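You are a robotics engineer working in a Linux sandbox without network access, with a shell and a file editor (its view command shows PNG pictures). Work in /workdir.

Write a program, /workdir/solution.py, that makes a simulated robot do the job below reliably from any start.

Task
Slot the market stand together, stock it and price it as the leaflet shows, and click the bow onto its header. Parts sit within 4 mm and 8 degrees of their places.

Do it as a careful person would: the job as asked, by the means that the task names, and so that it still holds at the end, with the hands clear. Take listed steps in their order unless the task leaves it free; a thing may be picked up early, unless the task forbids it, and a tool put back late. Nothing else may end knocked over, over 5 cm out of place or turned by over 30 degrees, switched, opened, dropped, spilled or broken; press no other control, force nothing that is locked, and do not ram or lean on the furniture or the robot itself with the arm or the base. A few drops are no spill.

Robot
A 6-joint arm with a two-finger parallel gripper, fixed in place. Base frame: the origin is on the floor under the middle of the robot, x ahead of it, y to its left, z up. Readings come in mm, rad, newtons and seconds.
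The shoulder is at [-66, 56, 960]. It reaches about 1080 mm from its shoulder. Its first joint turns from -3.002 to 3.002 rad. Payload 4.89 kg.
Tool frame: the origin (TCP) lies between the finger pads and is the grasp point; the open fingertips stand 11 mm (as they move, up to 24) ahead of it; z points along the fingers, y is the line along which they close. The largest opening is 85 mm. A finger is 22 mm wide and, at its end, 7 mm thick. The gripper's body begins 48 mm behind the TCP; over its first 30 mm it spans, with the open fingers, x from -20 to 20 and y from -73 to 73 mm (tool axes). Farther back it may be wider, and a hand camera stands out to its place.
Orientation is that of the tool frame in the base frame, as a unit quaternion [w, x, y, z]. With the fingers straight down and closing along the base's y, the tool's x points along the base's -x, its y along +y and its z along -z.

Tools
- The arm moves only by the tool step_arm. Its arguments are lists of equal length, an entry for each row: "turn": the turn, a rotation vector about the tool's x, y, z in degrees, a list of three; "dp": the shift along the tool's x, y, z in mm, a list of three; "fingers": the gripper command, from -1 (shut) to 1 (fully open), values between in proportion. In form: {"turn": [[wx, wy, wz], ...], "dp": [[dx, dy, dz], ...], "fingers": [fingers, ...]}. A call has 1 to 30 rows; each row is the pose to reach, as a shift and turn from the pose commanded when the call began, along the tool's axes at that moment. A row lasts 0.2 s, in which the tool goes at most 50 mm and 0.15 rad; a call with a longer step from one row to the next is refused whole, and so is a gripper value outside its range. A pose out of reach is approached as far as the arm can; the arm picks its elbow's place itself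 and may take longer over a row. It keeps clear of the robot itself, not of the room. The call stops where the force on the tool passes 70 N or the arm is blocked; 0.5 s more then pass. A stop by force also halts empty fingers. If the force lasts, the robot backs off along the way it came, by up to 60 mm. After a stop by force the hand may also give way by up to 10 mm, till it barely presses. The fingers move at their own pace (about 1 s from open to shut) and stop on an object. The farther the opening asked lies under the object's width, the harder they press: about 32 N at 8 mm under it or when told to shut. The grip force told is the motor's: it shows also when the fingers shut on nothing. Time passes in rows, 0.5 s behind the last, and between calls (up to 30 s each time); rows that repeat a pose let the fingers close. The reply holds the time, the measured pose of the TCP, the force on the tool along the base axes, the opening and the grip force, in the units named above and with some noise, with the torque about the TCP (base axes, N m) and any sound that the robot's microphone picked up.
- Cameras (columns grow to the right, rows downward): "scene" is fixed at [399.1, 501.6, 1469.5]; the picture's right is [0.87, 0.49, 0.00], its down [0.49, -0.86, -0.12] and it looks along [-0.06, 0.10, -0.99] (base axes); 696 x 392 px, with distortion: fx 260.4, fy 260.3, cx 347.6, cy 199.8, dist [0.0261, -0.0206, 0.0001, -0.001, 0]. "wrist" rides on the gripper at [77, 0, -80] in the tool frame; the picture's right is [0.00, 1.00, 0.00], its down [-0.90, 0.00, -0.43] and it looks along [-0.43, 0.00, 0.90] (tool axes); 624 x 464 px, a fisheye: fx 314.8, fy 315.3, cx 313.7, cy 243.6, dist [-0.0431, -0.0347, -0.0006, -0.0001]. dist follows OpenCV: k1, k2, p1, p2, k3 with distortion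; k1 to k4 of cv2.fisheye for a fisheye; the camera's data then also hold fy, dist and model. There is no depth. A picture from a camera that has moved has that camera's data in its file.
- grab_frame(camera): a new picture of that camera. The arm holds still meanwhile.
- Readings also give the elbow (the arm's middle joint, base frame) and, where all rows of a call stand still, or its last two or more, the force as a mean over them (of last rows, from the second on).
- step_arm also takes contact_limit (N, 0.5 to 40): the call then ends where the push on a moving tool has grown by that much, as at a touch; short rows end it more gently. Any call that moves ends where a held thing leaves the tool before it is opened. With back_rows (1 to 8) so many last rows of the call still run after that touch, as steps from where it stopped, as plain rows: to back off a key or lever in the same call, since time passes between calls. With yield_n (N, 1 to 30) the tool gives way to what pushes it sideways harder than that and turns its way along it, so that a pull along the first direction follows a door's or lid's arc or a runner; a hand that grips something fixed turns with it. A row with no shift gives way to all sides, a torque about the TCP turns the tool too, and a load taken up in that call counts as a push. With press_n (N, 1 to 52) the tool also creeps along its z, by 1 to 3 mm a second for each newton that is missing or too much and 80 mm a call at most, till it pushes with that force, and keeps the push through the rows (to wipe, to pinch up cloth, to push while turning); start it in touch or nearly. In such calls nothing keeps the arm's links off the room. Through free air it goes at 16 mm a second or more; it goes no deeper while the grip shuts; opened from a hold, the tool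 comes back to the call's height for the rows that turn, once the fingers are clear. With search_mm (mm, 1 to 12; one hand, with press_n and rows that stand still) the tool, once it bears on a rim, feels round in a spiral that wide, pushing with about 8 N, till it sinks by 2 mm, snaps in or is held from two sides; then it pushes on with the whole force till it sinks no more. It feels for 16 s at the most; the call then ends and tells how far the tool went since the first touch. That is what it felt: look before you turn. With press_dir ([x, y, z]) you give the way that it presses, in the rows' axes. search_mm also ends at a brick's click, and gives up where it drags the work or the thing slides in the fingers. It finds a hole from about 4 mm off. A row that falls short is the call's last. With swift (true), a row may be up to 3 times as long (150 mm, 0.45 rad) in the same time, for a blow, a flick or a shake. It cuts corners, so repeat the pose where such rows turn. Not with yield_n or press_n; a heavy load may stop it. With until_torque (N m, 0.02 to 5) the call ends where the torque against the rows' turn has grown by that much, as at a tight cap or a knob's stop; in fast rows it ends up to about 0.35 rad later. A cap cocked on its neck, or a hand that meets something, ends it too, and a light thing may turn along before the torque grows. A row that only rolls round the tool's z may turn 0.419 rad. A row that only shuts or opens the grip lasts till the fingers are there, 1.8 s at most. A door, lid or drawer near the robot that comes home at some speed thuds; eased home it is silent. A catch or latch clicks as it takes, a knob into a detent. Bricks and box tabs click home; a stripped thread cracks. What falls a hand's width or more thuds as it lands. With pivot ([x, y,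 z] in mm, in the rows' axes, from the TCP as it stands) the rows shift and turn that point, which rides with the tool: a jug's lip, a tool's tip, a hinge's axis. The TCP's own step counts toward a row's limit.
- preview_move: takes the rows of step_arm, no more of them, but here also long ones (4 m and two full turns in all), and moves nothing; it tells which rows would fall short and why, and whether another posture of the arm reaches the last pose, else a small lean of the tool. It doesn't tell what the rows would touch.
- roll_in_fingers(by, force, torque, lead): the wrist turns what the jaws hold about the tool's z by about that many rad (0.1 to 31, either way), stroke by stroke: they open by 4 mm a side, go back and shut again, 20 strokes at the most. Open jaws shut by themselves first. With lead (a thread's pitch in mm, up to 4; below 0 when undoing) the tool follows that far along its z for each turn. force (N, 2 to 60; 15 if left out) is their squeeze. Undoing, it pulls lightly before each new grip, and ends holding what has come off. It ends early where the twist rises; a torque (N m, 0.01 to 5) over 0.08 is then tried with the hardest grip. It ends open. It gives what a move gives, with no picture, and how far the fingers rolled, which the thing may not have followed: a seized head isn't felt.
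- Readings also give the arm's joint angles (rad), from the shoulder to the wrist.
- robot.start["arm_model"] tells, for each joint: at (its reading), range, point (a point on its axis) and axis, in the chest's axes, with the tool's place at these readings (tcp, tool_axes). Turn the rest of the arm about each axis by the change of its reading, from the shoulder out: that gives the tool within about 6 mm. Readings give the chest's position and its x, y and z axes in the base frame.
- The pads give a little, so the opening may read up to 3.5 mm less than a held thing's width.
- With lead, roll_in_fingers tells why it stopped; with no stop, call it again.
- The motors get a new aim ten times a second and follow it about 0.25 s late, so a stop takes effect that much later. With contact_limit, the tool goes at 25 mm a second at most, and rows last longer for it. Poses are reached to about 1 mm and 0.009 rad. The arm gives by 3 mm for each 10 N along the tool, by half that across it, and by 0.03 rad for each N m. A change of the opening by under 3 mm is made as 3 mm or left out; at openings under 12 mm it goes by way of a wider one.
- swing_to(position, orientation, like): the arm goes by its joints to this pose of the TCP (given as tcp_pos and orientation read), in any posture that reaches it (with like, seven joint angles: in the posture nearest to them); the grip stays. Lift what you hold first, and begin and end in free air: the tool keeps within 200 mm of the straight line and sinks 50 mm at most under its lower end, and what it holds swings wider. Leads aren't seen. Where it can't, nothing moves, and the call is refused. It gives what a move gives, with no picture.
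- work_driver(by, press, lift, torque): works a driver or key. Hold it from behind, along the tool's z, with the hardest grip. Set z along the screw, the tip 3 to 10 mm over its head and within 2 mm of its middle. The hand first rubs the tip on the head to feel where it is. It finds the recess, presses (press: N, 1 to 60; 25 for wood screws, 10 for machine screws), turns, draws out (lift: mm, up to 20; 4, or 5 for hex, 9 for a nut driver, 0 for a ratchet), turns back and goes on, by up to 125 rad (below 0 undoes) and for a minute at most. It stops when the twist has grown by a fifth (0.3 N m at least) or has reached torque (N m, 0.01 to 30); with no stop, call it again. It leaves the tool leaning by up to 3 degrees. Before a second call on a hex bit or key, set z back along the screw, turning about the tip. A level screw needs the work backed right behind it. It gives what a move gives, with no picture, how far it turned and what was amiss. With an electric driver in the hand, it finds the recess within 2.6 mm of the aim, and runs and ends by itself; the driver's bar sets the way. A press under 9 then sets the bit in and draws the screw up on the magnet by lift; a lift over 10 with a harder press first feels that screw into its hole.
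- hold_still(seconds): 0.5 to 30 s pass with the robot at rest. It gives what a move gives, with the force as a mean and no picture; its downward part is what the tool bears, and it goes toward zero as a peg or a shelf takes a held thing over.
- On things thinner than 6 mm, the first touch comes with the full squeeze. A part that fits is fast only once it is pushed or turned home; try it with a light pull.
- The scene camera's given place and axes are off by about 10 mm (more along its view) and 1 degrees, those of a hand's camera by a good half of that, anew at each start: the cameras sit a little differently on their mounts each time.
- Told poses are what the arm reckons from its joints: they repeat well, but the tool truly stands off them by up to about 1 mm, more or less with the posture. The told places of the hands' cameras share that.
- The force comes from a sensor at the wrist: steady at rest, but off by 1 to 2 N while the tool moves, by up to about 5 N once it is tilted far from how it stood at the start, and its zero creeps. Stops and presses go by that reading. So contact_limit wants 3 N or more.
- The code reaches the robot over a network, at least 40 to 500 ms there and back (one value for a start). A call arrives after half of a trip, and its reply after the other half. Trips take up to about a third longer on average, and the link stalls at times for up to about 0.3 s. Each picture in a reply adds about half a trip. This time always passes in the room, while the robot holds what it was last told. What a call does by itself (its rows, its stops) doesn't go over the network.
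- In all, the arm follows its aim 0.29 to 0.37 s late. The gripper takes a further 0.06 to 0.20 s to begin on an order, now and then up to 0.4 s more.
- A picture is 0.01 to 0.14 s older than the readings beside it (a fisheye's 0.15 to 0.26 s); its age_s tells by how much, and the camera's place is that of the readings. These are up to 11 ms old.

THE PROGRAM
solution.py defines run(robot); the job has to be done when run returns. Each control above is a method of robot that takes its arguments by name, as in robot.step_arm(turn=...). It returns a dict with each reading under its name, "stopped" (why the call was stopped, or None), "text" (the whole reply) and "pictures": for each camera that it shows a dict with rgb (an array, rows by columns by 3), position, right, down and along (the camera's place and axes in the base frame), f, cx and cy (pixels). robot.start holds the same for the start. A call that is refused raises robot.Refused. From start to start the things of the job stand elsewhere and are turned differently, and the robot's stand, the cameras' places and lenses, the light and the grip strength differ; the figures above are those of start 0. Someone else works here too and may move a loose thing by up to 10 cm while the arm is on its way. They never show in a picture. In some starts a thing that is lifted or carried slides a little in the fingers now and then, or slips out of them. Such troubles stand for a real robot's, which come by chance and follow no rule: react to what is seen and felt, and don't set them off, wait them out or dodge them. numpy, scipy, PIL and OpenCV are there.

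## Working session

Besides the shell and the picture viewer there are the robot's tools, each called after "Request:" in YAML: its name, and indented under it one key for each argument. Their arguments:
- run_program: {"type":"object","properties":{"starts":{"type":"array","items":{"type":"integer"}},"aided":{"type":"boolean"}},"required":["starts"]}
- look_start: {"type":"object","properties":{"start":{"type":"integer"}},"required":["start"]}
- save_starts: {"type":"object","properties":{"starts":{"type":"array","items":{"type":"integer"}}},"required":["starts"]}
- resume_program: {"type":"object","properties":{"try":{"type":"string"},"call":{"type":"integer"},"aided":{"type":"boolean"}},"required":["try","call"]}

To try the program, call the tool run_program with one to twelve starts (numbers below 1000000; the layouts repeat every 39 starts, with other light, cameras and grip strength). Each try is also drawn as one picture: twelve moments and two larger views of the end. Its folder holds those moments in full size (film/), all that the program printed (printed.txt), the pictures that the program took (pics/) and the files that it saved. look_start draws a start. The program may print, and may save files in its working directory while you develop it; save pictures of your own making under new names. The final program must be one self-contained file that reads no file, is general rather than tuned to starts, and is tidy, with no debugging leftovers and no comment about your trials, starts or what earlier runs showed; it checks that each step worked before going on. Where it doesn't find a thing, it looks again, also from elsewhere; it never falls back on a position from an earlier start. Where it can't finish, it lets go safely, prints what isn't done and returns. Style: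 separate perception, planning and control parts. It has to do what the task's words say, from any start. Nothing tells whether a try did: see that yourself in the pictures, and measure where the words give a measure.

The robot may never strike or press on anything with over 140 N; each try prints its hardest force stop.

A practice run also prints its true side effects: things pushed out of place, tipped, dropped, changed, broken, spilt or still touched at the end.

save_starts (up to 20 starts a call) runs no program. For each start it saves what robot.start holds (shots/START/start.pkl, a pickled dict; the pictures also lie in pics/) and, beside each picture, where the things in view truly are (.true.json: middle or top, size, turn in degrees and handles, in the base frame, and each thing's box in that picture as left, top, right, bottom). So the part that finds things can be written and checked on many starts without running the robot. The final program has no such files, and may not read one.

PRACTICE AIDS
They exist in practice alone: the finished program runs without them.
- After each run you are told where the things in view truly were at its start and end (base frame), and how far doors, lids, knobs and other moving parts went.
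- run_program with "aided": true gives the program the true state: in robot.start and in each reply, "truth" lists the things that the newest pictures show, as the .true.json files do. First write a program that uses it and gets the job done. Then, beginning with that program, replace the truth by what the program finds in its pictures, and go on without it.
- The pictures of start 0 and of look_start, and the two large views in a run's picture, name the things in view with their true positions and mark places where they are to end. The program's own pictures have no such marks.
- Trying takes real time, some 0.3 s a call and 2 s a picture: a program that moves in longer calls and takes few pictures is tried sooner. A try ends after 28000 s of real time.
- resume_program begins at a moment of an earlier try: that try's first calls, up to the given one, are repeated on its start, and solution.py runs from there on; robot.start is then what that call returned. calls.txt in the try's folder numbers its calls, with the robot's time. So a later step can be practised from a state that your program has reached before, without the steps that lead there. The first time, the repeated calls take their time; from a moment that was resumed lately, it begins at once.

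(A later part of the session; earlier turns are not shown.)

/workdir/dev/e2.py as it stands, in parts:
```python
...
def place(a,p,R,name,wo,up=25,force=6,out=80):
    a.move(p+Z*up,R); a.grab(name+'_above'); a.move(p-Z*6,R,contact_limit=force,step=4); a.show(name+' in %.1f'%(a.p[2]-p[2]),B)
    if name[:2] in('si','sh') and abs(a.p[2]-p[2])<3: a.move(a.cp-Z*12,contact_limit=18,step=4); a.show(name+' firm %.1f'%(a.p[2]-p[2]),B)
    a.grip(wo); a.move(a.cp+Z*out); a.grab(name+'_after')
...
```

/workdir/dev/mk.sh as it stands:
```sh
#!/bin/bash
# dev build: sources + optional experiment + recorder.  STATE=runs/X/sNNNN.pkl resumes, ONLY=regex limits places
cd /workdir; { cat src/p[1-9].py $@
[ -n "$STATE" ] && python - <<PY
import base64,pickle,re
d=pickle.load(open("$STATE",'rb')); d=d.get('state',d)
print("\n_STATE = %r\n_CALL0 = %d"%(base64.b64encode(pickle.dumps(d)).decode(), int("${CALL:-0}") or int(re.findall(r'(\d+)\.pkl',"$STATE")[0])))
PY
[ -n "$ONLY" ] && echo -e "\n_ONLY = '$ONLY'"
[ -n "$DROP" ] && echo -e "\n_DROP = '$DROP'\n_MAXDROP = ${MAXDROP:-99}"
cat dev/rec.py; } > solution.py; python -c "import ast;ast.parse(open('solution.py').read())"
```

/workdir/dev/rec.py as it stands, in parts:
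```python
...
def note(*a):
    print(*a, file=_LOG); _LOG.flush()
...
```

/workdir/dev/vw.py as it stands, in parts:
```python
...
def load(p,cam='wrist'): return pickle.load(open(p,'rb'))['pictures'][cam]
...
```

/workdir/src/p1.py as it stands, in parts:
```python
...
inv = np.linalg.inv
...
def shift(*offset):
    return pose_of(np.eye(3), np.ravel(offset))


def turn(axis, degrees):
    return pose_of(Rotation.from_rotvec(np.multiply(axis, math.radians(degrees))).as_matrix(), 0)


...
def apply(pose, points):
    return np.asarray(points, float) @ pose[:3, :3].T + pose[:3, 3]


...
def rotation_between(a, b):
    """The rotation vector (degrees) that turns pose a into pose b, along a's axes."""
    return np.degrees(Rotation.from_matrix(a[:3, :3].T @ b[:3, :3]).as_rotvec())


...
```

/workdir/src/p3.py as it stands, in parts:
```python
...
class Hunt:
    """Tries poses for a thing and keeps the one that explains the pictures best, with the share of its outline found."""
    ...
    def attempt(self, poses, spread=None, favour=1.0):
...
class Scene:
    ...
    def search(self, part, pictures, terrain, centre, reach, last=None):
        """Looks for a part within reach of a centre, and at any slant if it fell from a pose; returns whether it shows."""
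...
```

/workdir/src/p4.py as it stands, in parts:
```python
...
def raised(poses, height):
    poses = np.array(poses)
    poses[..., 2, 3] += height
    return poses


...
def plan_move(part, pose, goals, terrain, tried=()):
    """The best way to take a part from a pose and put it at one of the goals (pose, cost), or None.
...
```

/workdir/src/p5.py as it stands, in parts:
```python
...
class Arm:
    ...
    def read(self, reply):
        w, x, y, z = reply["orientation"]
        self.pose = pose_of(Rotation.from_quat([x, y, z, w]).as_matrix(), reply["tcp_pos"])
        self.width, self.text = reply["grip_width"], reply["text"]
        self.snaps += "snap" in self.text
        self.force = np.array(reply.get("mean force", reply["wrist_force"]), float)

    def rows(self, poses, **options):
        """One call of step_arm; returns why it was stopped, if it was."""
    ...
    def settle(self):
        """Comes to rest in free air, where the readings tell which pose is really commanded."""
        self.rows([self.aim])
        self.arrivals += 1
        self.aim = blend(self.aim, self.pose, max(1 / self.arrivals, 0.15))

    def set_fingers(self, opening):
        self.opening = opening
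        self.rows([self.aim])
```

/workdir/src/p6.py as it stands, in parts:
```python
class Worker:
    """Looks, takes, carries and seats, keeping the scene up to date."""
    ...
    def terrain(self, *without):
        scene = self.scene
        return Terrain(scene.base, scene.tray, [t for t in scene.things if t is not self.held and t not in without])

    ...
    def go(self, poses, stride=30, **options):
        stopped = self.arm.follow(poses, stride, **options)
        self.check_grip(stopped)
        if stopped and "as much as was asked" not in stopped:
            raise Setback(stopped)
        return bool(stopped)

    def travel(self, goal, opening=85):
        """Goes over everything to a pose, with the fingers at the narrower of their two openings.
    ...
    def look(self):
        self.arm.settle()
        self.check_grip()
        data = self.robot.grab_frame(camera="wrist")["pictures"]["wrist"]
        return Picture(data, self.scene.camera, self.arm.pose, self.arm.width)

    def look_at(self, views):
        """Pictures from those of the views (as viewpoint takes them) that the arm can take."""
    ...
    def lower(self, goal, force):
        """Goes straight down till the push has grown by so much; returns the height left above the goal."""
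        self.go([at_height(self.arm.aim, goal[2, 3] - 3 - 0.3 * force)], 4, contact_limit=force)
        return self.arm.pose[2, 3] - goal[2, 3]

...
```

```bash
cd /workdir && python - <<'E'
import re,glob,json
for r in sorted(glob.glob('runs/040_*')):
    L=open(r+'/log.txt').read().split('\n')
    for i,l in enumerate(L):
        m=re.match(r'MOVE (\w+) card',l)
        if m:
            out=[]
            for k in L[i+1:i+40]:
                if re.search('gripped|seat|wiggle|firm|misfit|place moved',k): out.append(re.sub(r'\s+',' ',k.replace(m[1]+' card','')).strip().replace('place moved','pm'))
                if 'misfit' in k or k.startswith('MOVE'): break
            out=[re.sub(r'(pm|gripped \S+) (\[.*?\]) .*',r'\1 \2',o) for o in out]
            print(r[-4:],m[1][0],l.split()[-3:],' | '.join(out)[:250])
for f in glob.glob('shots/*/pics/*scene.true.json')[:1]+glob.glob('shots/*/*.true.json')[:1]:
    d=json.load(open(f)); print([t for t in (d if isinstance(d,list) else d['things']) if 'card' in t['name']][:1])
E
```

```text
3917 y ['0.', '-0.', '88.]'] confirm 0.85 0.93 [ 0.4 -0.7 -0. ] [-1.1 -0. 0.2] | confirm 0.77 0.78 [-0.2 0.1 -0.1] [-0. 0.3 -0.2] | confirm 0.77 0.85 [ 0.3 -0.1 -0.1] [-0. -0.2 0.1] | gripped 2.1 [-0. 0.6 -0.3] | confirm back shelf 0.63 None [ 0.4 -0.2 0. ] [ 0. 0. -0.1] | pm [ 
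3917 g ['0.', '-0.', '89.]'] confirm 0.66 0.97 [ 1.1 -1.5 -0. ] [-1.9 -0. 0.8] | confirm 0.77 0.92 [-0.1 -0.1 -0. ] [-0.2 -0.5 -0.2] | confirm 0.72 0.95 [ 0.1 -0. -0. ] [-0. -0.1 0. ] | gripped 2.1 [-0.7 0.1 -0.2] | confirm front shelf 0.66 None [ 0.3 -0.1 0. ] [ 0. 0. -0.] | pm
3917 b ['0.', '-0.', '89.]'] confirm 0.86 0.99 [ 0. -1.9 -0. ] [-2.8 0. -0.2] | confirm 0.80 0.92 [ 0.2 0.1 -0. ] [ 0.3 -0.2 -0.6] | confirm 0.80 0.96 [ 0.1 -0.1 -0.1] [-0.3 -0. 0.2] | gripped 2.1 [-0.3 0.3 -0.5] | confirm middle shelf 0.64 None [ 0.2 -0.3 0. ] [0. 0. 0.] | pm [
3957 y ['0.', '-0.', '94.]'] confirm 0.76 0.86 [ 0.3 -1.4 -0. ] [-2.2 -0. 0.3] | confirm 0.77 0.84 [-0.2 0. -0.2] [-0.1 0.2 -0.5] | confirm 0.75 0.84 [ 0.1 -0.2 -0.1] [-0.2 0. 0. ] | gripped 2.0 [-0.1 0.5 0.7] | confirm front shelf 0.73 None [0.1 0. 0. ] [ 0. 0. -0.] | pm [ 0.5 
3957 g ['0.', '-0.', '94.]'] confirm 0.74 0.95 [ 0.6 -1.7 -0. ] [-2. -0. 0.4] | confirm 0.80 0.84 [ 0. 0.1 -0. ] [-0.2 0. -0.1] | confirm 0.75 0.88 [ 0.1 -0.2 -0.1] [-0.1 0.1 0. ] | gripped 2.0 [ 0.8 -0.1 0.1] | confirm middle shelf 0.71 None [-0.2 -0.3 0. ] [0. 0. 0.] | pm [ 0.
3957 b ['0.', '-0.', '93.]'] confirm 0.80 0.98 [ 0.5 -0. 0. ] [-0.9 0. -0.1] | confirm 0.79 0.86 [-0.4 -0.8 -0. ] [-0.8 -0. 0.1] | confirm 0.75 0.91 [ 0.1 -0.2 0. ] [-0.3 -0. -0.2] | gripped 2.0 [-0.6 -0.4 -0.4] | confirm back shelf 0.62 None [ 0.6 -0.1 0. ] [ 0. 0. -0.] | pm [ 
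3999 y ['0.', '-0.', '91.]'] confirm 0.77 0.7 [ 0. -1. 0.] [-2. 0. -0.6] | confirm 0.82 0.89 [-0.1 0.4 -0. ] [ 0.6 0.5 -0.4] | confirm 0.75 0.81 [ 0. -0.2 -0. ] [-0.3 -0. 0.1] | gripped 2.0 [-0.1 0.2 -0.2] | confirm front shelf 0.72 None [ 0.2 0.1 -0. ] [ 0. 0. -0.1] | pm [ 0.4 
3999 g ['0.', '-0.', '91.]'] confirm 0.77 0.86 [ 0.1 -0.9 0. ] [-3.5 -0. 0.3] | confirm 0.70 0.96 [0.2 0.3 0.1] [ 0.3 -0.3 0.3] | confirm 0.73 0.92 [-0. -0. -0.] [-0. -0. -0.1] | gripped 2.0 [ 0.4 0.1 -0. ] | confirm middle shelf 0.71 None [-0.3 -0.1 0. ] [0. 0. 0.] | pm [-0.1 -
3999 b ['0.', '-0.', '91.]'] confirm 0.77 0.99 [-0.1 1.4 0.1] [-2. 0. -0.2] | confirm 0.67 0.86 [ 0.7 -0.2 -0. ] [-0.2 -0. 0. ] | confirm 0.70 0.93 [-0.1 0. 0. ] [ 0. 0. -0.] | gripped 2.0 [ 0.3 -0.4 0. ] | confirm back shelf 0.73 None [0.1 0.1 0. ] [0. 0. 0.1] | pm [ 0.4 -0.1 -
4040 y ['0.', '-0.', '91.]'] confirm 0.85 0.75 [-0.3 -1.3 -0. ] [-1.8 -0. 0.1] | confirm 0.83 0.82 [0.2 0.1 0. ] [ 0.3 -0. 0. ] | confirm 0.83 0.79 [-0. -0.1 -0. ] [-0.1 0. -0. ] | gripped 2.1 [-0.2 -0.1 -0. ] | confirm front shelf 0.67 None [ 0.3 0.1 -0. ] [ 0. 0. -0.] | pm [ 0
4040 g ['0.', '-0.', '91.]'] confirm 0.79 0.88 [ 0.4 -0.9 0. ] [-2.2 -0. 0.5] | confirm 0.82 0.86 [-0. -0.1 -0.1] [-0.1 0.1 0. ] | confirm 0.81 0.85 [-0. -0. -0.] [-0.1 0. -0. ] | gripped 2.1 [0.3 0.3 0. ] | confirm middle shelf 0.63 None [-0.2 0. -0. ] [ 0. 0. -0.] | pm [ 0.2 -
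4040 g ['[-0.', '-5.', '92.]'] confirm 0.51 0.96 [-0. -2.4 -0.1] [ 1.9 0. -0.1] | confirm 0.54 0.91 [-0.2 0.4 0. ] [ 2.5 -0. -0.3] | confirm 0.46 0.9 [-0. 0.3 -0. ] [ 0.5 -0. -0.1] | gripped 2.1 [ 0.1 0.5 -0.1] | confirm middle shelf 0.70 None [-0.1 0.1 0. ] [0. 0. 0.] | pm [-0.1 
4040 b ['0.', '-0.', '91.]'] confirm 0.84 0.99 [ 1.1 -1.9 -0. ] [-2.5 0. -0.3] | confirm 0.92 0.85 [-0.1 -0.4 -0.1] [-0.4 0. -0.1] | confirm 0.88 0.9 [ 0. -0.1 0. ] [-0.1 0.1 -0.1] | gripped 2.1 [0.3 0.1 0.2] | confirm back shelf 0.59 None [ 0.7 -0.1 0. ] [ 0. 0. -0.1] | pm [ 1.
4080 y ['0.', '-0.', '-80.]'] confirm 0.87 0.93 [ 0.1 -1.3 -0. ] [-1.8 0. -0.3] | confirm 0.90 0.87 [0. 0.2 0. ] [ 0.4 -0. 0. ] | confirm 0.86 0.9 [-0. -0.1 -0. ] [-0.2 0. -0. ] | gripped 2.1 [ 0.2 -0.2 -0.5] | confirm middle shelf 0.89 None [-0.1 -0.2 0. ] [ 0. 0. -0.1] | pm [-0
4080 g ['0.', '-0.', '-80.]'] confirm 0.73 0.98 [ 0.5 -1. 0. ] [-2. -0. 0.6] | confirm 0.80 0.97 [-0.4 0.1 0. ] [-0.1 0. -0.1] | confirm 0.74 0.98 [-0. -0.1 -0. ] [ 0. -0. 0.1] | gripped 2.1 [ 0.2 -0. -0.7] | confirm front shelf 0.84 None [-0. -0.1 -0. ] [ 0. 0. -0.] | pm [-0.1 -
4080 b ['0.', '-0.', '-81.]'] confirm 0.85 1.0 [0.7 0. 0. ] [-1.5 0. -0.5] | confirm 0.85 0.96 [-0.3 -0.7 -0. ] [-0.4 0. -0. ] | confirm 0.67 0.93 [ 0.1 -0. 0. ] [-0.2 -0. 0.1] | gripped 2.1 [ 0.5 0.2 -0. ] | confirm back shelf 0.89 None [ 0. -0.1 -0. ] [ 0. 0. -0.] | pm [-0. -1.
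4126 y ['0.', '-0.', '93.]'] confirm 0.50 0.81 [-0.6 -0.6 -0. ] [-1. -0. 0.9] | confirm 0.50 0.86 [ 1. -0. 0.1] [-2.6 0. -0.4] | confirm 0.57 0.86 [-0.4 -0.9 -0.1] [-1.2 0.4 -0.2] | gripped 2.0 [-0.7 -0.2 -0.2] | confirm middle shelf 0.64 None [-0. -0.3 -0. ] [ 0. 0. -0.1] | pm 
4126 g ['0.', '-0.', '93.]'] confirm 0.12 0.0 [-0.2 -0.3 0. ] [-0.7 -0. 0.1] | confirm 0.09 0.0 [ 1. -1.8 -0. ] [ 1.3 0. -0.3] | confirm 0.07 0.0 [-2.2 0.5 -0. ] [-0.2 0. 0.1] | confirm 0.08 0.0 [ 0.4 -0.1 -0. ] [-0.3 -0. -0.2] | confirm 0.10 0.0 [ 0.3 -1.1 0.1] [ 1.2 0. -0. ] |
4126 b ['0.', '-0.', '93.]'] confirm 0.75 0.97 [-0.4 -1.7 0. ] [-3.1 0. -0.2] | confirm 0.82 0.78 [ 0. 0. -0.1] [ 0.3 0.4 -0.2] | confirm 0.73 0.88 [-0.3 0. 0.2] [-0.1 0. 0.1] | gripped 2.0 [0.6 0.4 0.4] | confirm back shelf 0.64 None [ 0.3 -0. 0. ] [0. 0. 0.] | pm [ 0.6 -1. -0.
4166 y ['0.', '-0.', '90.]'] confirm 0.79 0.7 [-0.1 1. 0.1] [-1.8 0. -0.1] | confirm 0.76 0.66 [-0.3 -0. -0.1] [-0.1 0.6 -0.1] | confirm 0.77 0.68 [-0. -0.1 -0.1] [-0.1 0. 0. ] | gripped 1.9 [-0.6 0.7 0.1] | confirm front shelf 0.71 None [ 0.4 -0. 0. ] [ 0. 0. -0.1] | pm [ 0.4 -
4166 g ['0.', '-0.', '90.]'] confirm 0.67 0.96 [-0.1 1.3 0.1] [-3. -0. 0.8] | confirm 0.82 0.85 [ 0.1 -0.4 0.1] [-0.4 -0.1 -0.3] | confirm 0.74 0.91 [-0.1 0.1 0. ] [0. 0.1 0.2] | gripped 1.9 [ 0.3 -0.4 0.1] | confirm back shelf 0.62 None [ 0.1 -0.1 0. ] [ 0. 0. -0.] | pm [ 0.5 -
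4166 b ['0.', '-0.', '91.]'] confirm 0.83 0.99 [0.3 2.1 0.2] [-3. -0. 0.2] | confirm 0.84 0.89 [-0.3 -0.5 -0.1] [-0.7 0.6 -0. ] | confirm 0.82 0.94 [-0.3 0.1 0.1] [ 0.1 0.1 -0. ] | gripped 1.9 [-0.3 -0.3 -0.5] | confirm middle shelf 0.54 None [ 0.3 -0.2 0. ] [ 0. 0. -0.] | pm [ 
4206 y ['0.', '-0.', '99.]'] confirm 0.76 0.76 [-0.2 -1.9 -0. ] [-2.1 0. -0.3] | confirm 0.80 0.8 [-0.4 -0.3 -0. ] [-0.2 -0. 0.2] | confirm 0.74 0.72 [ 0.1 -0.1 -0. ] [-0.2 0. -0.1] | gripped 2.1 [-0.2 0.1 -0.9] | confirm front shelf 0.72 None [ 0.2 -0.1 -0. ] [ 0. 0. -0.1] | pm
4206 g ['0.', '-0.', '98.]'] confirm 0.81 0.8 [-0.1 -1.6 -0. ] [-1. -0. 0.9] | confirm 0.72 0.83 [-0.2 -0.3 -0. ] [-0.5 0. -0.3] | confirm 0.76 0.82 [ 0.1 -0. -0. ] [ 0. 0. -0.] | gripped 2.1 [ 0.6 0.4 -0.1] | confirm back shelf 0.66 None [-0.2 -0.2 0. ] [ 0. 0. -0.1] | pm [-0.3
4206 b ['0.', '-0.', '98.]'] confirm 0.74 0.98 [-0.3 -1.2 -0. ] [-1.2 0. -0.4] | confirm 0.81 0.77 [-0.2 -1. -0. ] [-1. 0. -0.] | confirm 0.74 0.81 [ 0. -0.1 0.1] [-0.2 -0.1 -0.3] | gripped 2.1 [-0.4 -0.1 -0.1] | confirm middle shelf 0.61 None [ 0.6 -0.1 -0. ] [ 0. 0. -0.] | pm 
4247 y ['0.', '-0.', '95.]'] confirm 0.78 0.62 [ 0.5 -0.4 0. ] [-3.2 0. -0.1] | confirm 0.81 0.83 [-0.1 0. -0. ] [ 0.1 0. -0.1] | confirm 0.79 0.71 [ 0. -0.1 -0. ] [-0.2 0. -0. ] | gripped 2.1 [-0.6 1.1 0.7] | confirm back shelf 0.72 None [0.5 0.2 0. ] [ 0. 0. -0.1] | pm [ 0.8 -
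4247 g ['0.', '-0.', '95.]'] confirm 0.81 0.86 [0.5 0. 0.1] [-3.1 -0. 0.9] | confirm 0.82 0.79 [-0.3 -0.1 -0.2] [ 0. 0.2 -0. ] | confirm 0.81 0.84 [-0.1 0. -0. ] [-0.1 0.2 0.2] | gripped 2.1 [-0.4 -0.3 -0.5] | confirm front shelf 0.58 None [-0.3 -0.4 0. ] [ 0. 0. -0.2] | pm [-0.
4247 b ['0.', '-0.', '95.]'] confirm 0.83 0.94 [0.3 0.9 0.1] [-1.6 -0. 0.1] | confirm 0.80 0.84 [ 0.5 -0.2 0. ] [-0.7 -0. 0.1] | confirm 0.76 0.88 [-0.3 -0. -0. ] [ 0.1 0. -0.1] | gripped 2.1 [-0.2 -0.3 -0.9] | confirm middle shelf 0.61 None [0.4 0.1 0. ] [0. 0. 0.] | pm [ 0.5 -
4288 y ['0.', '-0.', '-66.]'] confirm 0.88 0.98 [ 0.1 -1. -0. ] [-1.6 -0. 0. ] | confirm 0.91 0.93 [ 0.1 -0.2 -0. ] [ 0.1 -0. 0. ] | confirm 0.81 0.94 [-0. 0.1 0. ] [-0. -0. 0.] | gripped 2.1 [-0. -0. -0.] | confirm middle shelf 0.85 None [ 0. 0.1 -0. ] [ 0. 0. -0.] | pm [ 0.2 0.
4288 g ['0.', '-0.', '-68.]'] confirm 0.77 0.99 [ 0.5 -0.6 -0. ] [-1. 0. -0.1] | confirm 0.86 0.91 [-0.4 -0.5 -0. ] [-0.7 0. -0.1] | confirm 0.79 0.97 [ 0.1 -0.2 -0. ] [-0.1 -0. 0.1] | gripped 2.1 [ 0.2 0.1 -0.4] | confirm front shelf 0.81 None [ 0.1 -0.1 0. ] [ 0. 0. -0.1] | pm 
4288 b ['0.', '-0.', '-70.]'] confirm 0.82 0.99 [-0.1 -0.9 -0. ] [-1.4 0. -0.6] | confirm 0.79 0.87 [-0.4 0.2 0. ] [ 0.2 -0. 0.2] | confirm 0.76 0.94 [ 0.1 -0.1 -0. ] [-0.1 0. -0. ] | gripped 2.1 [ 0.1 -0.4 0.2] | confirm back shelf 0.88 None [0. 0. 0.] [ 0. 0. -0.1] | pm [ 0.1 -
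4291 y ['0.', '-0.', '100.]'] confirm 0.73 0.78 [-0. -1.5 -0. ] [-1.8 0. 0.1] | confirm 0.73 0.75 [-0.3 0.1 0. ] [ 0.2 0. -0.2] | confirm 0.72 0.77 [ 0. -0.2 -0. ] [-0.2 -0. 0. ] | gripped 2.1 [-0.1 -0.2 -0.6] | confirm middle shelf 0.68 None [0.1 0. 0. ] [ 0. 0. -0.1] | pm [0.2 
4291 g ['0.', '-0.', '99.]'] confirm 0.66 0.92 [ 0.2 -1. -0. ] [-1. -0. 0.5] | confirm 0.75 0.92 [-0.4 -0.1 -0. ] [-0.2 -0. 0. ] | confirm 0.68 0.93 [ 0.2 -0. -0. ] [-0. 0. -0.] | gripped 2.1 [ 0.3 -0. 0.3] | confirm front shelf 0.67 None [-0. -0.1 0. ] [ 0. 0. -0.1] | pm [-0. -
4291 b ['0.', '-0.', '-82.]'] confirm 0.76 0.96 [-0.1 -0.6 0. ] [-1.5 0. -0.5] | confirm 0.82 0.82 [-0.2 -0.7 -0. ] [-0.6 -0. 0.1] | confirm 0.77 0.83 [ 0.1 -0.1 0. ] [-0.3 0. -0.1] | gripped 2.1 [ 0.4 -0.5 -0.5] | confirm back shelf 0.87 None [ 0.1 -0. -0. ] [0. 0. 0.] | pm [ 0.
4365 y ['0.', '-0.', '-79.]'] confirm 0.87 0.9 [ 0.2 -2.7 -0. ] [-2. -0. -0.1] | confirm 0.84 0.85 [-0.4 -0.1 -0. ] [-0.2 0. -0.1] | confirm 0.83 0.85 [ 0.1 -0.1 -0. ] [-0.1 -0. 0.1] | gripped 2.0 [-0.4 0.1 0.6] | confirm front shelf 0.88 None [-0.1 0.1 -0. ] [0. 0. 0.] | pm [-0.
4365 g ['0.', '-0.', '100.]'] confirm 0.71 0.86 [ 0.4 -3. -0.1] [-2. -0. 0.6] | confirm 0.77 0.78 [-0.1 -0.5 -0.1] [-0.6 -0.6 -0.4] | confirm 0.74 0.79 [-0.1 -0.1 -0.1] [-0.1 0.5 0.1] | gripped 2.0 [-0.2 0.7 0.5] | confirm middle shelf 0.65 None [-0.1 -0.2 0. ] [ 0. 0. -0.1] | pm
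4365 g ['0.', '-0.', '100.]'] confirm 0.62 0.88 [-2.2 0.5 -0. ] [-3.9 -0. 0.2] | confirm 0.49 0.86 [-0.4 0.1 0. ] [-1.7 0. -0.4] | confirm 0.41 0.86 [ 0. -0.3 -0. ] [-0.4 0. -0.3] | gripped 2.0 [-0.6 -0.5 -0.5] | confirm middle shelf 0.60 None [-0.3 -0.9 0. ] [ 0. 0. -0.4] | pm [
4365 b ['0.', '-0.', '-81.]'] confirm 0.77 0.98 [ 0.3 -1.4 -0. ] [-1.9 0. -0.7] | confirm 0.80 0.93 [ 0.4 -0.7 -0.1] [-0.4 -0.5 -0.1] | confirm 0.74 0.99 [0.1 0.2 0. ] [ 0. -0.1 -0.4] | gripped 2.0 [ 0.2 -0.4 -0.6] | confirm back shelf 0.87 None [-0.2 -0.2 0. ] [ 0. 0. -0.] | pm 
[{'name': 'yellow price card', 'centre': [590.0, 232.0, 792.0], 'size': [44.0, 2.0, 48.0], 'yaw': -44.0, 'tilt': 3, 'foot_top_z': [768.0, 816.0], 'box': [343, 291, 357, 303]}]
```

```bash
cd /workdir && python - <<'E'
import re,glob,json
for r in sorted(glob.glob('runs/040_*')):
    L=open(r+'/log.txt').read().split('\n')
    for i,l in enumerate(L):
        m=re.match(r'MOVE (\w+) card',l)
        if m:
            out=[]
            for k in L[i+1:i+60]:
                k=re.sub(r'\s+',' ',k).strip()
                if re.match('seat|wiggle|firm',k): out.append(re.sub(r'(seat \d left \S+|wiggle \S+) .*',r'\1',k).replace('seat','s').replace('left ','').replace('wiggle','w').replace('firm','f'))
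                if k.startswith('misfit'): out.append('=> '+' '.join(re.findall(r'-?\d+\.\d*',k)[3:6])); break
                if k.startswith('MOVE'): break
            if out: print(r[-4:],m[1][0],' | '.join(out)[-110:])
E
```

```text
3917 y s 0 1.0 | f 1.0 [ 0.2 -0.5 0.5] | => 1.5 2.9 -3.5
3917 g s 0 1.2 | f 1.2 [ 0.5 -0.3 0.2] | => -0.8 0.4 -0.7
3917 b s 0 0.9 | f 0.9 [ 0.1 -0.4 0.3] | => -0.9 0.9 -0.9
3957 y s 0 0.3 | f 0.3 [ 0.6 -0.3 1.2] | => -0.7 0.5 -0.1
3957 g s 0 0.3 | f 0.3 [-0.7 -1. 1.2] | => -0.8 0.4 -0.4
3957 b s 0 0.6 | f 0.6 [ 0.6 -0.6 1.5] | => -0.8 0.5 -0.7
3999 y s 0 7.9 | w 1.3 | f 1.3 [1.1 0. 0.5] | => -0.6 0.1 -0.2
3999 g s 0 0.6 | f 0.6 [0.4 0.8 0.4] | => -0.5 0.4 -0.2
3999 b s 0 0.5 | f 0.5 [0. 0.4 0.7] | => -2.5 -0.9 2.5
4040 y s 0 0.8 | f 0.8 [2.1 0.2 1.1] | => -0.5 0.4 -0.
4040 g  | s 4 8.3 | w 8.2 | w 8.3 | s 5 8.7 | w 8.6 | w 8.6 | s 6 14.0 | w 14.0 | w 13.8 | s 7 14.1 | w 14.2 | w 13.9
4040 g s 0 1.9 | f 1.9 [ 2. -0.2 1. ] | => 0.3 1.5 -1.2
4040 b s 0 0.6 | f 0.6 [2.1 0.4 1.4] | => -0.6 0.6 -1.
4080 y s 0 0.4 | f 0.4 [-0.6 -0.3 0. ] | => -0.6 0.3 -0.2
4080 g s 0 0.6 | f 0.6 [-0.8 -0.1 0.6] | => 0.4 1.6 -2.
4080 b s 0 0.7 | f 0.7 [-0.7 -0.6 0.1] | => -0.8 0.7 -0.7
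4126 y s 0 0.6 | f 0.6 [-0.6 0.2 1.2] | => -1.2 -0.2 1.3
4126 b s 0 1.0 | f 1.0 [-0.3 0. 1.2] | => -0.8 0.4 -0.4
4166 y s 0 0.4 | f 0.4 [-0.9 0.6 -0.3] | => 0.2 0. -0.4
4166 g s 0 0.9 | f 0.9 [-1.2 0. -0.1] | => -0.5 0.7 -0.4
4166 b s 0 0.8 | f 0.8 [-0.5 0.2 0.1] | => -0.7 0.8 -0.9
4206 y s 0 9.4 | w 9.3 | w 3.7 | f 2.2 [0.6 0. 0.2] | => -1.1 0.6 -0.3
4206 g s 0 0.1 | f 0.1 [0.6 0.2 0.8] | => -2.7 -2.1 3.3
4206 b s 0 0.8 | f 0.8 [0.8 0.2 0.6] | => -1.8 -0.6 1.5
4247 y s 0 1.7 | f 1.7 [-0.1 0. 0.7] | => -0.4 0.4 -0.2
4247 g s 0 1.8 | f 1.8 [-0.2 0.5 0.9] | => -2.8 -2.2 3.4
4247 b s 0 0.9 | f 0.9 [-0.7 0.1 0.9] | => -0.5 0.7 -0.4
4288 y s 0 0.4 | f 0.4 [-0.7 0.4 0. ] | => -0.5 0.3 0.
4288 g s 0 1.2 | f 1.2 [-0.2 0.4 0.2] | => -1.1 -0.3 1.6
4288 b s 0 0.7 | f 0.7 [-0.7 0.3 0. ] | => -0.5 0.2 -0.1
4291 y s 0 0.5 | f 0.5 [0. 0.3 0.2] | => 1.7 3.1 -2.6
4291 g s 0 0.1 | f 0.1 [0.3 0.2 0.2] | => -0.3 0.8 -0.7
4291 b s 0 0.7 | f 0.7 [0.5 0.4 0.3] | => -1.6 -0. 0.7
4365 y s 0 0.9 | f 0.9 [0.8 0.4 1.1] | => -2.6 -2.2 3.6
4365 g .6 -0.9 0.6] | s 6 7.2 | w 7.4 | w 7.3 | f 7.4 [-0.1 -1.2 0.6] | s 7 7.5 | w 7.3 | w 7.4 | f 7.4 [1.8 1.2 0.5]
4365 g s 0 -0.5 | f -0.5 [-0.2 0.9 1.2] | => -0.3 -0.2 0.2
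4365 b s 0 -0.2 | f -0.2 [-0.1 0.9 0.2] | => -2.6 -2.1 3.9
```

```bash
cd /workdir && cat > dev/x_card.py <<'E'


def _build_x(w):
    c = w.scene; place = next(p for p in c.places if p.name == 'yellow card'); part = place.part; home = place.pose
    rnd = np.random.default_rng(1)
    def watch(tag, n=2):
        o = []
        P = w.look_at([(apply(home, (0, 0, 24)), 200, 0, 40)])
        for k in range(n):
            if k: P = [w.look()]
            tr = w.robot.truth; t = next(t for t in tr if t['name'] == 'yellow price card')
            part.pose = home; h = Hunt(part, P, c.things); h.attempt([home @ turn(X, a) for a in (0, 8, -8)], (1, 1, 0.3, 5, 0.5, 2))
            off = inv(home) @ part.pose
            o.append('t%s|%.2f b%.1f l%.1f' % (t.get('tilt', 0), h.support, off[1, 3], rotation_between(np.eye(4), off)[0]))
        note('CARD', tag, *o)
    for k in range(24):
        y = (0, -0.7, 0.7, -0.3)[k // 2 % 4]; staged = k % 2
        plan = plan_move(part, home, [(home, 0)], w.terrain(part))
        w.travel(raised(home @ plan.grip, 30), 24); w.go([home @ plan.grip], 6); w.arm.set_fingers(0)
        w.go([raised(home @ plan.grip, 4)]); w.go([raised(home @ shift(0, y, 0) @ plan.grip, 4)]); w.arm.settle()
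        w.lower(home @ plan.grip, 4); w.lower(home @ plan.grip, 2); widths = [w.arm.width]
        if staged:
            w.arm.set_fingers(w.arm.width + 3.3); widths.append(w.arm.width); w.arm.rows([w.arm.aim] * 3); widths.append(w.arm.width)
        w.arm.set_fingers(14)
        watch('y %s staged %s %s' % (y, staged, widths))
    return {}
Worker.build = _build_x
E
STATE=runs/040_start4365/s0525.pkl dev/mk.sh dev/x_card.py
```

```text
(no output)
```

Request:
resume_program:
  try: "040_start4365"
  call: 525
  aided: true

```text
start 4365: the program ran to its end; ended at 1593 s after 456 calls; force stops 0; side effects: none; picture: runs/042_start4365/film.png
truly, at the start (base frame, mm): plywood stand base middle [332.0, 601.0, 769.0], turned -45.0 degrees; stepped side middle [461.0, 468.0, 884.0], turned -49.0 degrees; stepped side middle [485.0, 441.0, 884.0], turned -49.0 degrees; pink header board middle [673.0, 484.0, 799.0], turned -49.0 degrees; teal name strip middle [652.0, 465.0, 781.0], turned -49.0 degrees; white stand shelf middle [52.0, 752.0, 783.0], turned -45.0 degrees; pink bath fizzer middle [526.0, 326.0, 790.0], turned -49.0 degrees; blue bath fizzer middle [567.0, 279.0, 790.0], turned -49.0 degrees; yellow bath fizzer middle [471.0, 358.0, 790.0], turned 54.0 degrees; yellow price card middle [478.0, 297.0, 792.0], turned -49.0 degrees; white stand shelf middle [112.0, 812.0, 783.0], turned -45.0 degrees; green votive candle middle [617.0, 323.0, 793.0], turned -49.0 degrees; orange votive candle middle [535.0, 416.0, 793.0], turned -49.0 degrees; purple votive candle middle [576.0, 369.0, 793.0], turned -49.0 degrees; green price card middle [515.0, 254.0, 792.0], turned -49.0 degrees; white stand shelf middle [172.0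, 872.0, 783.0], turned -45.0 degrees
truly, at the end (base frame, mm): plywood stand base middle [331.0, 599.0, 769.0], turned -45.0 degrees; stepped side middle [409.0, 519.0, 883.0], turned -45.0 degrees; stepped side middle [251.0, 678.0, 883.0], turned -45.0 degrees; pink header board middle [673.0, 483.0, 799.0], turned -49.0 degrees; teal name strip middle [257.0, 525.0, 794.0], turned -45.0 degrees; white stand shelf middle [286.0, 554.0, 815.0], turned -45.0 degrees; pink bath fizzer middle [230.0, 609.0, 835.0], turned 15.0 degrees; blue bath fizzer middle [267.0, 572.0, 835.0], turned 15.0 degrees; yellow bath fizzer middle [304.0, 535.0, 835.0], turned 87.0 degrees; yellow price card middle [337.0, 496.0, 836.0], turned -45.0 degrees; white stand shelf middle [329.0, 597.0, 850.0], turned -45.0 degrees; green votive candle middle [273.0, 652.0, 872.0], turned -45.0 degrees; orange votive candle middle [310.0, 616.0, 872.0], turned -45.0 degrees; purple votive candle middle [347.0, 577.0, 872.0], turned -45.0 degrees; green price card middle [515.0, 253.0, 792.0], turned -49.0 degrees; white stand shelf middle [373.0, 640.0, 885.0], turned -45.0 degrees
calls 981 pics 48 cpu 12 time 1592.8
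```

```bash
cd /workdir && grep -h CARD runs/042_*/log.txt | cut -c1-150 | sort -k5,5 -k3,3n; tail -3 runs/042_*/log.txt | cut -c1-200
```

```text
CARD y -0.7 staged 0 [2.0] t0|0.79 b0.3 l1.7 t0|0.76 b0.3 l1.7
CARD y -0.7 staged 0 [2.0] t0|0.80 b0.2 l1.4 t0|0.82 b0.2 l1.4
CARD y -0.7 staged 0 [2.0] t2|0.79 b0.7 l3.0 t2|0.79 b0.7 l3.1
CARD y -0.3 staged 0 [2.0] t0|0.83 b-0.0 l0.7 t0|0.85 b-0.0 l0.8
CARD y -0.3 staged 0 [2.0] t0|0.85 b0.1 l0.7 t0|0.83 b0.0 l0.7
CARD y -0.3 staged 0 [2.0] t5|0.71 b-1.7 l2.7 t5|0.70 b-1.7 l2.7
CARD y 0 staged 0 [2.0] t0|0.83 b-0.2 l-0.0 t0|0.82 b-0.1 l-0.0
CARD y 0 staged 0 [2.0] t3|0.64 b-2.2 l1.0 t3|0.65 b1.3 l4.8
CARD y 0 staged 0 [2.0] t8|0.82 b-0.6 l6.3 t8|0.80 b-0.6 l6.3
CARD y 0.7 staged 0 [2.0] t0|0.84 b-0.3 l-0.7 t0|0.86 b-0.3 l-0.7
CARD y 0.7 staged 0 [2.0] t0|0.85 b-0.4 l-1.0 t0|0.84 b-0.4 l-1.0
CARD y 0.7 staged 0 [2.0] t8|0.79 b-0.4 l6.6 t8|0.78 b-0.4 l6.5
CARD y -0.7 staged 1 [2.0, 4.8, 4.8] t0|0.82 b-0.1 l0.5 t0|0.83 b-0.0 l0.6
CARD y -0.7 staged 1 [2.0, 4.8, 4.8] t10|0.78 b0.6 l10.3 t10|0.80 b0.7 l10.4
CARD y -0.7 staged 1 [2.0, 4.8, 4.8] t4|0.70 b-2.0 l1.8 t4|0.68 b-2.0 l1.8
CARD y -0.3 staged 1 [2.0, 4.8, 4.8] t10|0.81 b0.6 l9.8 t10|0.83 b0.7 l10.0
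CARD y -0.3 staged 1 [2.0, 4.8, 4.8] t10|0.87 b-0.4 l-8.9 t10|0.88 b-0.4 l-9.0
CARD y -0.3 staged 1 [2.0, 4.8, 4.8] t3|0.64 b-2.7 l-0.1 t3|0.68 b-2.7 l-0.1
CARD y 0 staged 1 [2.0, 4.8, 4.8] t2|0.78 b0.6 l2.5 t2|0.78 b0.5 l2.5
CARD y 0 staged 1 [2.0, 4.8, 4.8] t8|0.74 b-0.6 l6.1 t8|0.75 b-0.5 l6.2
CARD y 0 staged 1 [2.0, 4.8, 4.8] t8|0.88 b0.3 l-6.8 t8|0.90 b0.2 l-7.1
CARD y 0.7 staged 1 [2.0, 4.8, 4.8] t10|0.74 b0.4 l9.4 t10|0.73 b0.4 l9.4
CARD y 0.7 staged 1 [2.0, 4.8, 4.8] t5|0.65 b-2.0 l2.0 t5|0.69 b-2.0 l1.9
CARD y 0.7 staged 1 [2.0, 4.8, 4.8] t8|0.80 b-0.5 l6.4 t8|0.82 b-0.6 l6.3
   pic 46 call 979 t 1591.2
   pic 47 call 981 t 1592.8
CARD y -0.3 staged 1 [2.0, 4.8, 4.8] t10|0.87 b-0.4 l-8.9 t10|0.88 b-0.4 l-9.0
```

```bash
cd /workdir && cat > dev/x_card.py <<'E'


def _build_x(w):
    c = w.scene; place = next(p for p in c.places if p.name == 'yellow card'); part = place.part; home = place.pose
    def watch(tag):
        P = w.look_at([(apply(home, (0, 0, 24)), 200, 0, 40)])
        tr = w.robot.truth; t = next(t for t in tr if t['name'] == 'yellow price card')
        part.pose = home; h = Hunt(part, P, c.things); h.attempt([home @ turn(X, a) for a in (0, 8, -8)], (1, 0.6, 0.3, 5, 0.5, 2))
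        off = inv(home) @ part.pose
        note('CARD', tag, 't%s|%.2f b%.1f top%.1f' % (t.get('tilt', 0), h.support, off[1, 3], apply(off, (0, 0, 48))[1]))
    for k in range(48):
        y = (0, -0.7, 0.7, -0.3)[k // 4 % 4]; mode = k % 4
        plan = plan_move(part, home, [(home, 0)], w.terrain(part)); goal = home @ shift(0, y, 0) @ plan.grip
        w.travel(raised(goal, 30), 24); w.go([goal], 6); w.arm.settle(); w.arm.set_fingers(0)
        if mode:
            w.go([raised(goal, 3)]); w.arm.settle()
        if mode == 1:
            w.lower(goal, 4); w.go([raised(w.arm.aim, 0.8)])
        if mode == 2:
            w.go([raised(goal, 0.3)], 1)
        if mode == 3:
            w.lower(goal, 4); w.go([raised(w.arm.aim, -0.8)])
        f = w.arm.force
        w.arm.set_fingers(14)
        watch('mode %s y %s f%.1f' % (mode, y, f[2]))
    return {}
Worker.build = _build_x
E
STATE=runs/040_start4365/s0525.pkl dev/mk.sh dev/x_card.py
```

```text
(no output)
```

Request:
resume_program:
  try: "040_start4365"
  call: 525
  aided: true

```text
start 4365: the program ran to its end; ended at 2077 s after 708 calls; force stops 0; side effects: none; picture: runs/043_start4365/film.png
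truly, at the start (base frame, mm): plywood stand base middle [332.0, 601.0, 769.0], turned -45.0 degrees; stepped side middle [461.0, 468.0, 884.0], turned -49.0 degrees; stepped side middle [485.0, 441.0, 884.0], turned -49.0 degrees; pink header board middle [673.0, 484.0, 799.0], turned -49.0 degrees; teal name strip middle [652.0, 465.0, 781.0], turned -49.0 degrees; white stand shelf middle [52.0, 752.0, 783.0], turned -45.0 degrees; pink bath fizzer middle [526.0, 326.0, 790.0], turned -49.0 degrees; blue bath fizzer middle [567.0, 279.0, 790.0], turned -49.0 degrees; yellow bath fizzer middle [471.0, 358.0, 790.0], turned 54.0 degrees; yellow price card middle [478.0, 297.0, 792.0], turned -49.0 degrees; white stand shelf middle [112.0, 812.0, 783.0], turned -45.0 degrees; green votive candle middle [617.0, 323.0, 793.0], turned -49.0 degrees; orange votive candle middle [535.0, 416.0, 793.0], turned -49.0 degrees; purple votive candle middle [576.0, 369.0, 793.0], turned -49.0 degrees; green price card middle [515.0, 254.0, 792.0], turned -49.0 degrees; white stand shelf middle [172.0, 872.0, 783.0], turned -45.0 degrees
truly, at the end (base frame, mm): plywood stand base middle [331.0, 599.0, 769.0], turned -45.0 degrees; stepped side middle [409.0, 519.0, 883.0], turned -45.0 degrees; stepped side middle [251.0, 678.0, 883.0], turned -45.0 degrees; pink header board middle [673.0, 483.0, 799.0], turned -49.0 degrees; teal name strip middle [257.0, 525.0, 794.0], turned -45.0 degrees; white stand shelf middle [286.0, 554.0, 815.0], turned -45.0 degrees; pink bath fizzer middle [231.0, 609.0, 835.0], turned 16.0 degrees; blue bath fizzer middle [267.0, 572.0, 835.0], turned 15.0 degrees; yellow bath fizzer middle [304.0, 535.0, 835.0], turned 87.0 degrees;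 yellow price card middle [336.0, 492.0, 836.0], turned -45.0 degrees; white stand shelf middle [329.0, 597.0, 850.0], turned -45.0 degrees; green votive candle middle [273.0, 652.0, 872.0], turned -45.0 degrees; orange votive candle middle [310.0, 616.0, 872.0], turned -45.0 degrees; purple votive candle middle [347.0, 577.0, 872.0], turned -45.0 degrees; green price card middle [515.0, 253.0, 792.0], turned -49.0 degrees; white stand shelf middle [373.0, 640.0, 885.0], turned -45.0 degrees
calls 1233 pics 48 cpu 18 time 2076.1
```

```bash
cd /workdir && for m in 0 1 2 3; do echo "mode $m: $(grep -h "CARD mode $m" runs/043_*/log.txt | awk '{split($7,a,"|"); printf "%s:%s(%s) ", $5, a[1], substr($9,4)}')"; done; grep -h CARD runs/043_*/log.txt | head -4
```

```text
mode 0: 0:t0(0.9) -0.7:t0(-0.4) 0.7:t0(0.7) -0.3:t0(-0.6) 0:t0(0.2) -0.7:t0(-0.6) 0.7:t0(-0.2) -0.3:t0(-0.4) 0:t0(-0.4) -0.7:t0(-0.1) 0.7:t0(0.5) -0.3:t0(-0.0) 
mode 1: 0:t10(7.2) -0.7:t0(-0.8) 0.7:t1(-0.3) -0.3:t0(-0.5) 0:t8(-5.9) -0.7:t0(-0.4) 0.7:t0(0.5) -0.3:t0(-0.2) 0:t10(-7.4) -0.7:t0(-0.4) 0.7:t0(0.7) -0.3:t0(0.1) 
mode 2: 0:t0(0.1) -0.7:t0(-0.5) 0.7:t0(0.4) -0.3:t0(-0.0) 0:t10(-7.5) -0.7:t0(-0.4) 0.7:t0(0.8) -0.3:t0(-0.2) 0:t0(0.1) -0.7:t0(-0.9) 0.7:t0(0.5) -0.3:t0(-0.4) 
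mode 3: 0:t0(-0.1) -0.7:t0(-0.5) 0.7:t4(-2.7) -0.3:t0(-0.4) 0:t10(-7.5) -0.7:t0(-0.2) 0.7:t0(0.9) -0.3:t0(-0.3) 0:t0(0.1) -0.7:t0(-0.7) 0.7:t0(0.6) -0.3:t0(-0.8) 
CARD mode 0 y 0 f1.4 t0|0.85 b-0.7 top0.9
CARD mode 1 y 0 f0.8 t10|0.85 b-0.4 top7.2
CARD mode 2 y 0 f0.7 t0|0.82 b-0.1 top0.1
CARD mode 3 y 0 f3.1 t0|0.82 b0.0 top-0.1
```

```bash
cd /workdir && cat dev/tv.py | head -50 && cat dev/t37.py && cat dev/ed.py
```

```text
import sys,pickle,glob,time,os
for f in sorted(glob.glob('/workdir/src/p[1-9].py')): exec(compile(open(f).read(),f,'exec'))
np.set_printoptions(suppress=True,precision=2,linewidth=200)
U=np.array([1,-1,0])/2**.5; V=np.array([1,1,0])/2**.5
CAM_IN_HAND=pose_of(np.column_stack([[0,1,0],unit([-0.903,0,-0.4296]),unit([-0.4296,0,0.903])]),[77,0,-80.])
def loadp(f,cam,w=85):
    r=pickle.load(open(f,'rb')); d=r['pictures']['wrist']
    if 'pose' in r: hand=pose_of(r['pose'][1],r['pose'][0]); w=r['pose'][2]
    else: hand=pose_of(np.column_stack([d['right'],d['down'],d['along']]),d['position'])@inv(CAM_IN_HAND)
    p=Picture(d,cam,hand,w); p.truth=r.get('truth'); p.file=f; p.rgb=d['rgb']; return p
def draw(p,things,marks=None,s=2,skin=False):
    im=cv2.resize(np.clip(p.image[:,:,::-1]*1.15,0,255).astype(np.uint8),None,fx=s,fy=s,interpolation=cv2.INTER_CUBIC)
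    for t in marks or things:
        if t.pose is None: continue
        e=Edges(p,t,things,3,t.pose)
        sup=(e.weights*np.exp(-.5*(e.offsets/.7)**2)).max(1) if len(e.offsets) else []
        for q,k in zip(e.pixels,sup): cv2.circle(im,tuple(((q+.5)*s*16-8).astype(int)),16,(0,255,0) if k>.4 else (0,0,255),-1,cv2.LINE_AA,4)
    return im[::-1,::-1]
def tpose(t,shape):
    return shift(t['centre'])@turn(Z,t['yaw'])@shift(-shape.middle)
def show(T,ref=np.eye(4)):
    D=inv(ref)@T; return '%s %s'%(D[:3,3].round(2),rotation_between(np.eye(4),D).round(2))
def note(*a): print(*a)
def scene_at(f):
    r=pickle.load(open(f,'rb')); d=r.get('state',r); c=Scene(); c.camera.mount,c.camera.white=d['mount'],d['white']
    for t,p in zip(c.things,d['poses']): t.pose=p
    for p,k in zip(c.places,d['placed']): p.part=None if k is None else c.parts[k]
    vars(c).update(d.get('extra',{}))
    return c
def pf(run,k): return '/workdir/runs/%s/p%03d.pkl'%(run,k)
def truth_off(p,t):
    if not p.truth: return None
    b=min(p.truth,key=lambda q:np.linalg.norm(q['centre']-t.middle)); return (t.pose[:3,:3].T@(t.middle-b['centre'])).round(1)
# redo the survey's searches and the misfits of runs
exec(open('/workdir/dev/tv.py').read())
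import re
notes=[]; note=lambda *a:notes.append(a)
for run in sys.argv[2:]:
    L=open('runs/%s/log.txt'%run).read().split('\n')
    if sys.argv[1]=='survey':
        n=[int(x.split()[1]) for x in L[:next(i for i,l in enumerate(L) if l.startswith('FILL'))] if x.startswith('   pic')][-1]
        c=scene_at(pf(run,n+1)); old=[t.pose for t in c.parts]; P=[loadp(pf(run,j),c.camera) for j in range(n-8,n-1)]; t0=time.time()
        for t in c.loose(SIDE,HEADER,STRIP,CARD,BOW,CANDLE,FIZZER,LOTION): t.pose=None
        for t in c.loose(SIDE,STRIP,HEADER): t.pose=c.racks(t.shape)[0]
        T=Terrain(c.base,c.tray,c.things[:3]); o=''
        for t in c.loose(SIDE,HEADER,STRIP,CARD,BOW,CANDLE,FIZZER,LOTION):
            ok=c.search(t,P[:3]+P[3:]*(t.shape is SIDE),T,c.tray.middle,260); p=old[c.parts.index(t)]
            if not ok or p is None or np.linalg.norm(t.middle-apply(p,t.shape.middle))>1.5 or abs(lean_of(p)-lean_of(t.pose))>4: o+=' | %s %s %s'%(t.name,notes[-1][2],ok and p is not None and show(t.pose,p))
        print(run,'%.0fs'%(time.time()-t0),re.sub(' +',' ',o),flush=True)
    else:
        rev=False;o=''
        for i,l in enumerate(L):
            if l.startswith('   pic'): k=int(l.split()[1])
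            rev=l.startswith('final') or rev and not l.startswith('FILL')
            m=re.match(r'  misfit ([a-z ]+) (\d\.\d+)',l)
            if m and float(m[2])<.55 and re.search('card|fizzer|candle|lotion|bow',m[1]):
                c=scene_at(pf(run,k)); t=next(t for t in c.parts if t.name==m[1]); pl=next(p for p in c.places if p.name==m[1]); P=[loadp(pf(run,j),c.camera) for j in range(k-2*rev,k+1)]
                c.track_stand(P,1+rev); r=c.misfit(t,pl,P)
                if r is None or r>.7: o+=' | %d %s %s>%s %s'%(k,m[1],m[2],notes[-1][2],r and round(r,1))
                else: o+='.'
        print(run,o,flush=True)
def sub(f,a,b,n=1):
    f='/workdir/src/%s.py'%f; s=open(f).read(); assert s.count(a)>=1,(f,a); open(f,'w').write(s.replace(a,b) if n==0 else s.replace(a,b,n))
def between(f,a,b,new):
    f='/workdir/src/%s.py'%f; s=open(f).read(); i=s.index(a); j=len(s) if b is None else s.index(b,i); open(f,'w').write(s[:i]+new+s[j:])
```

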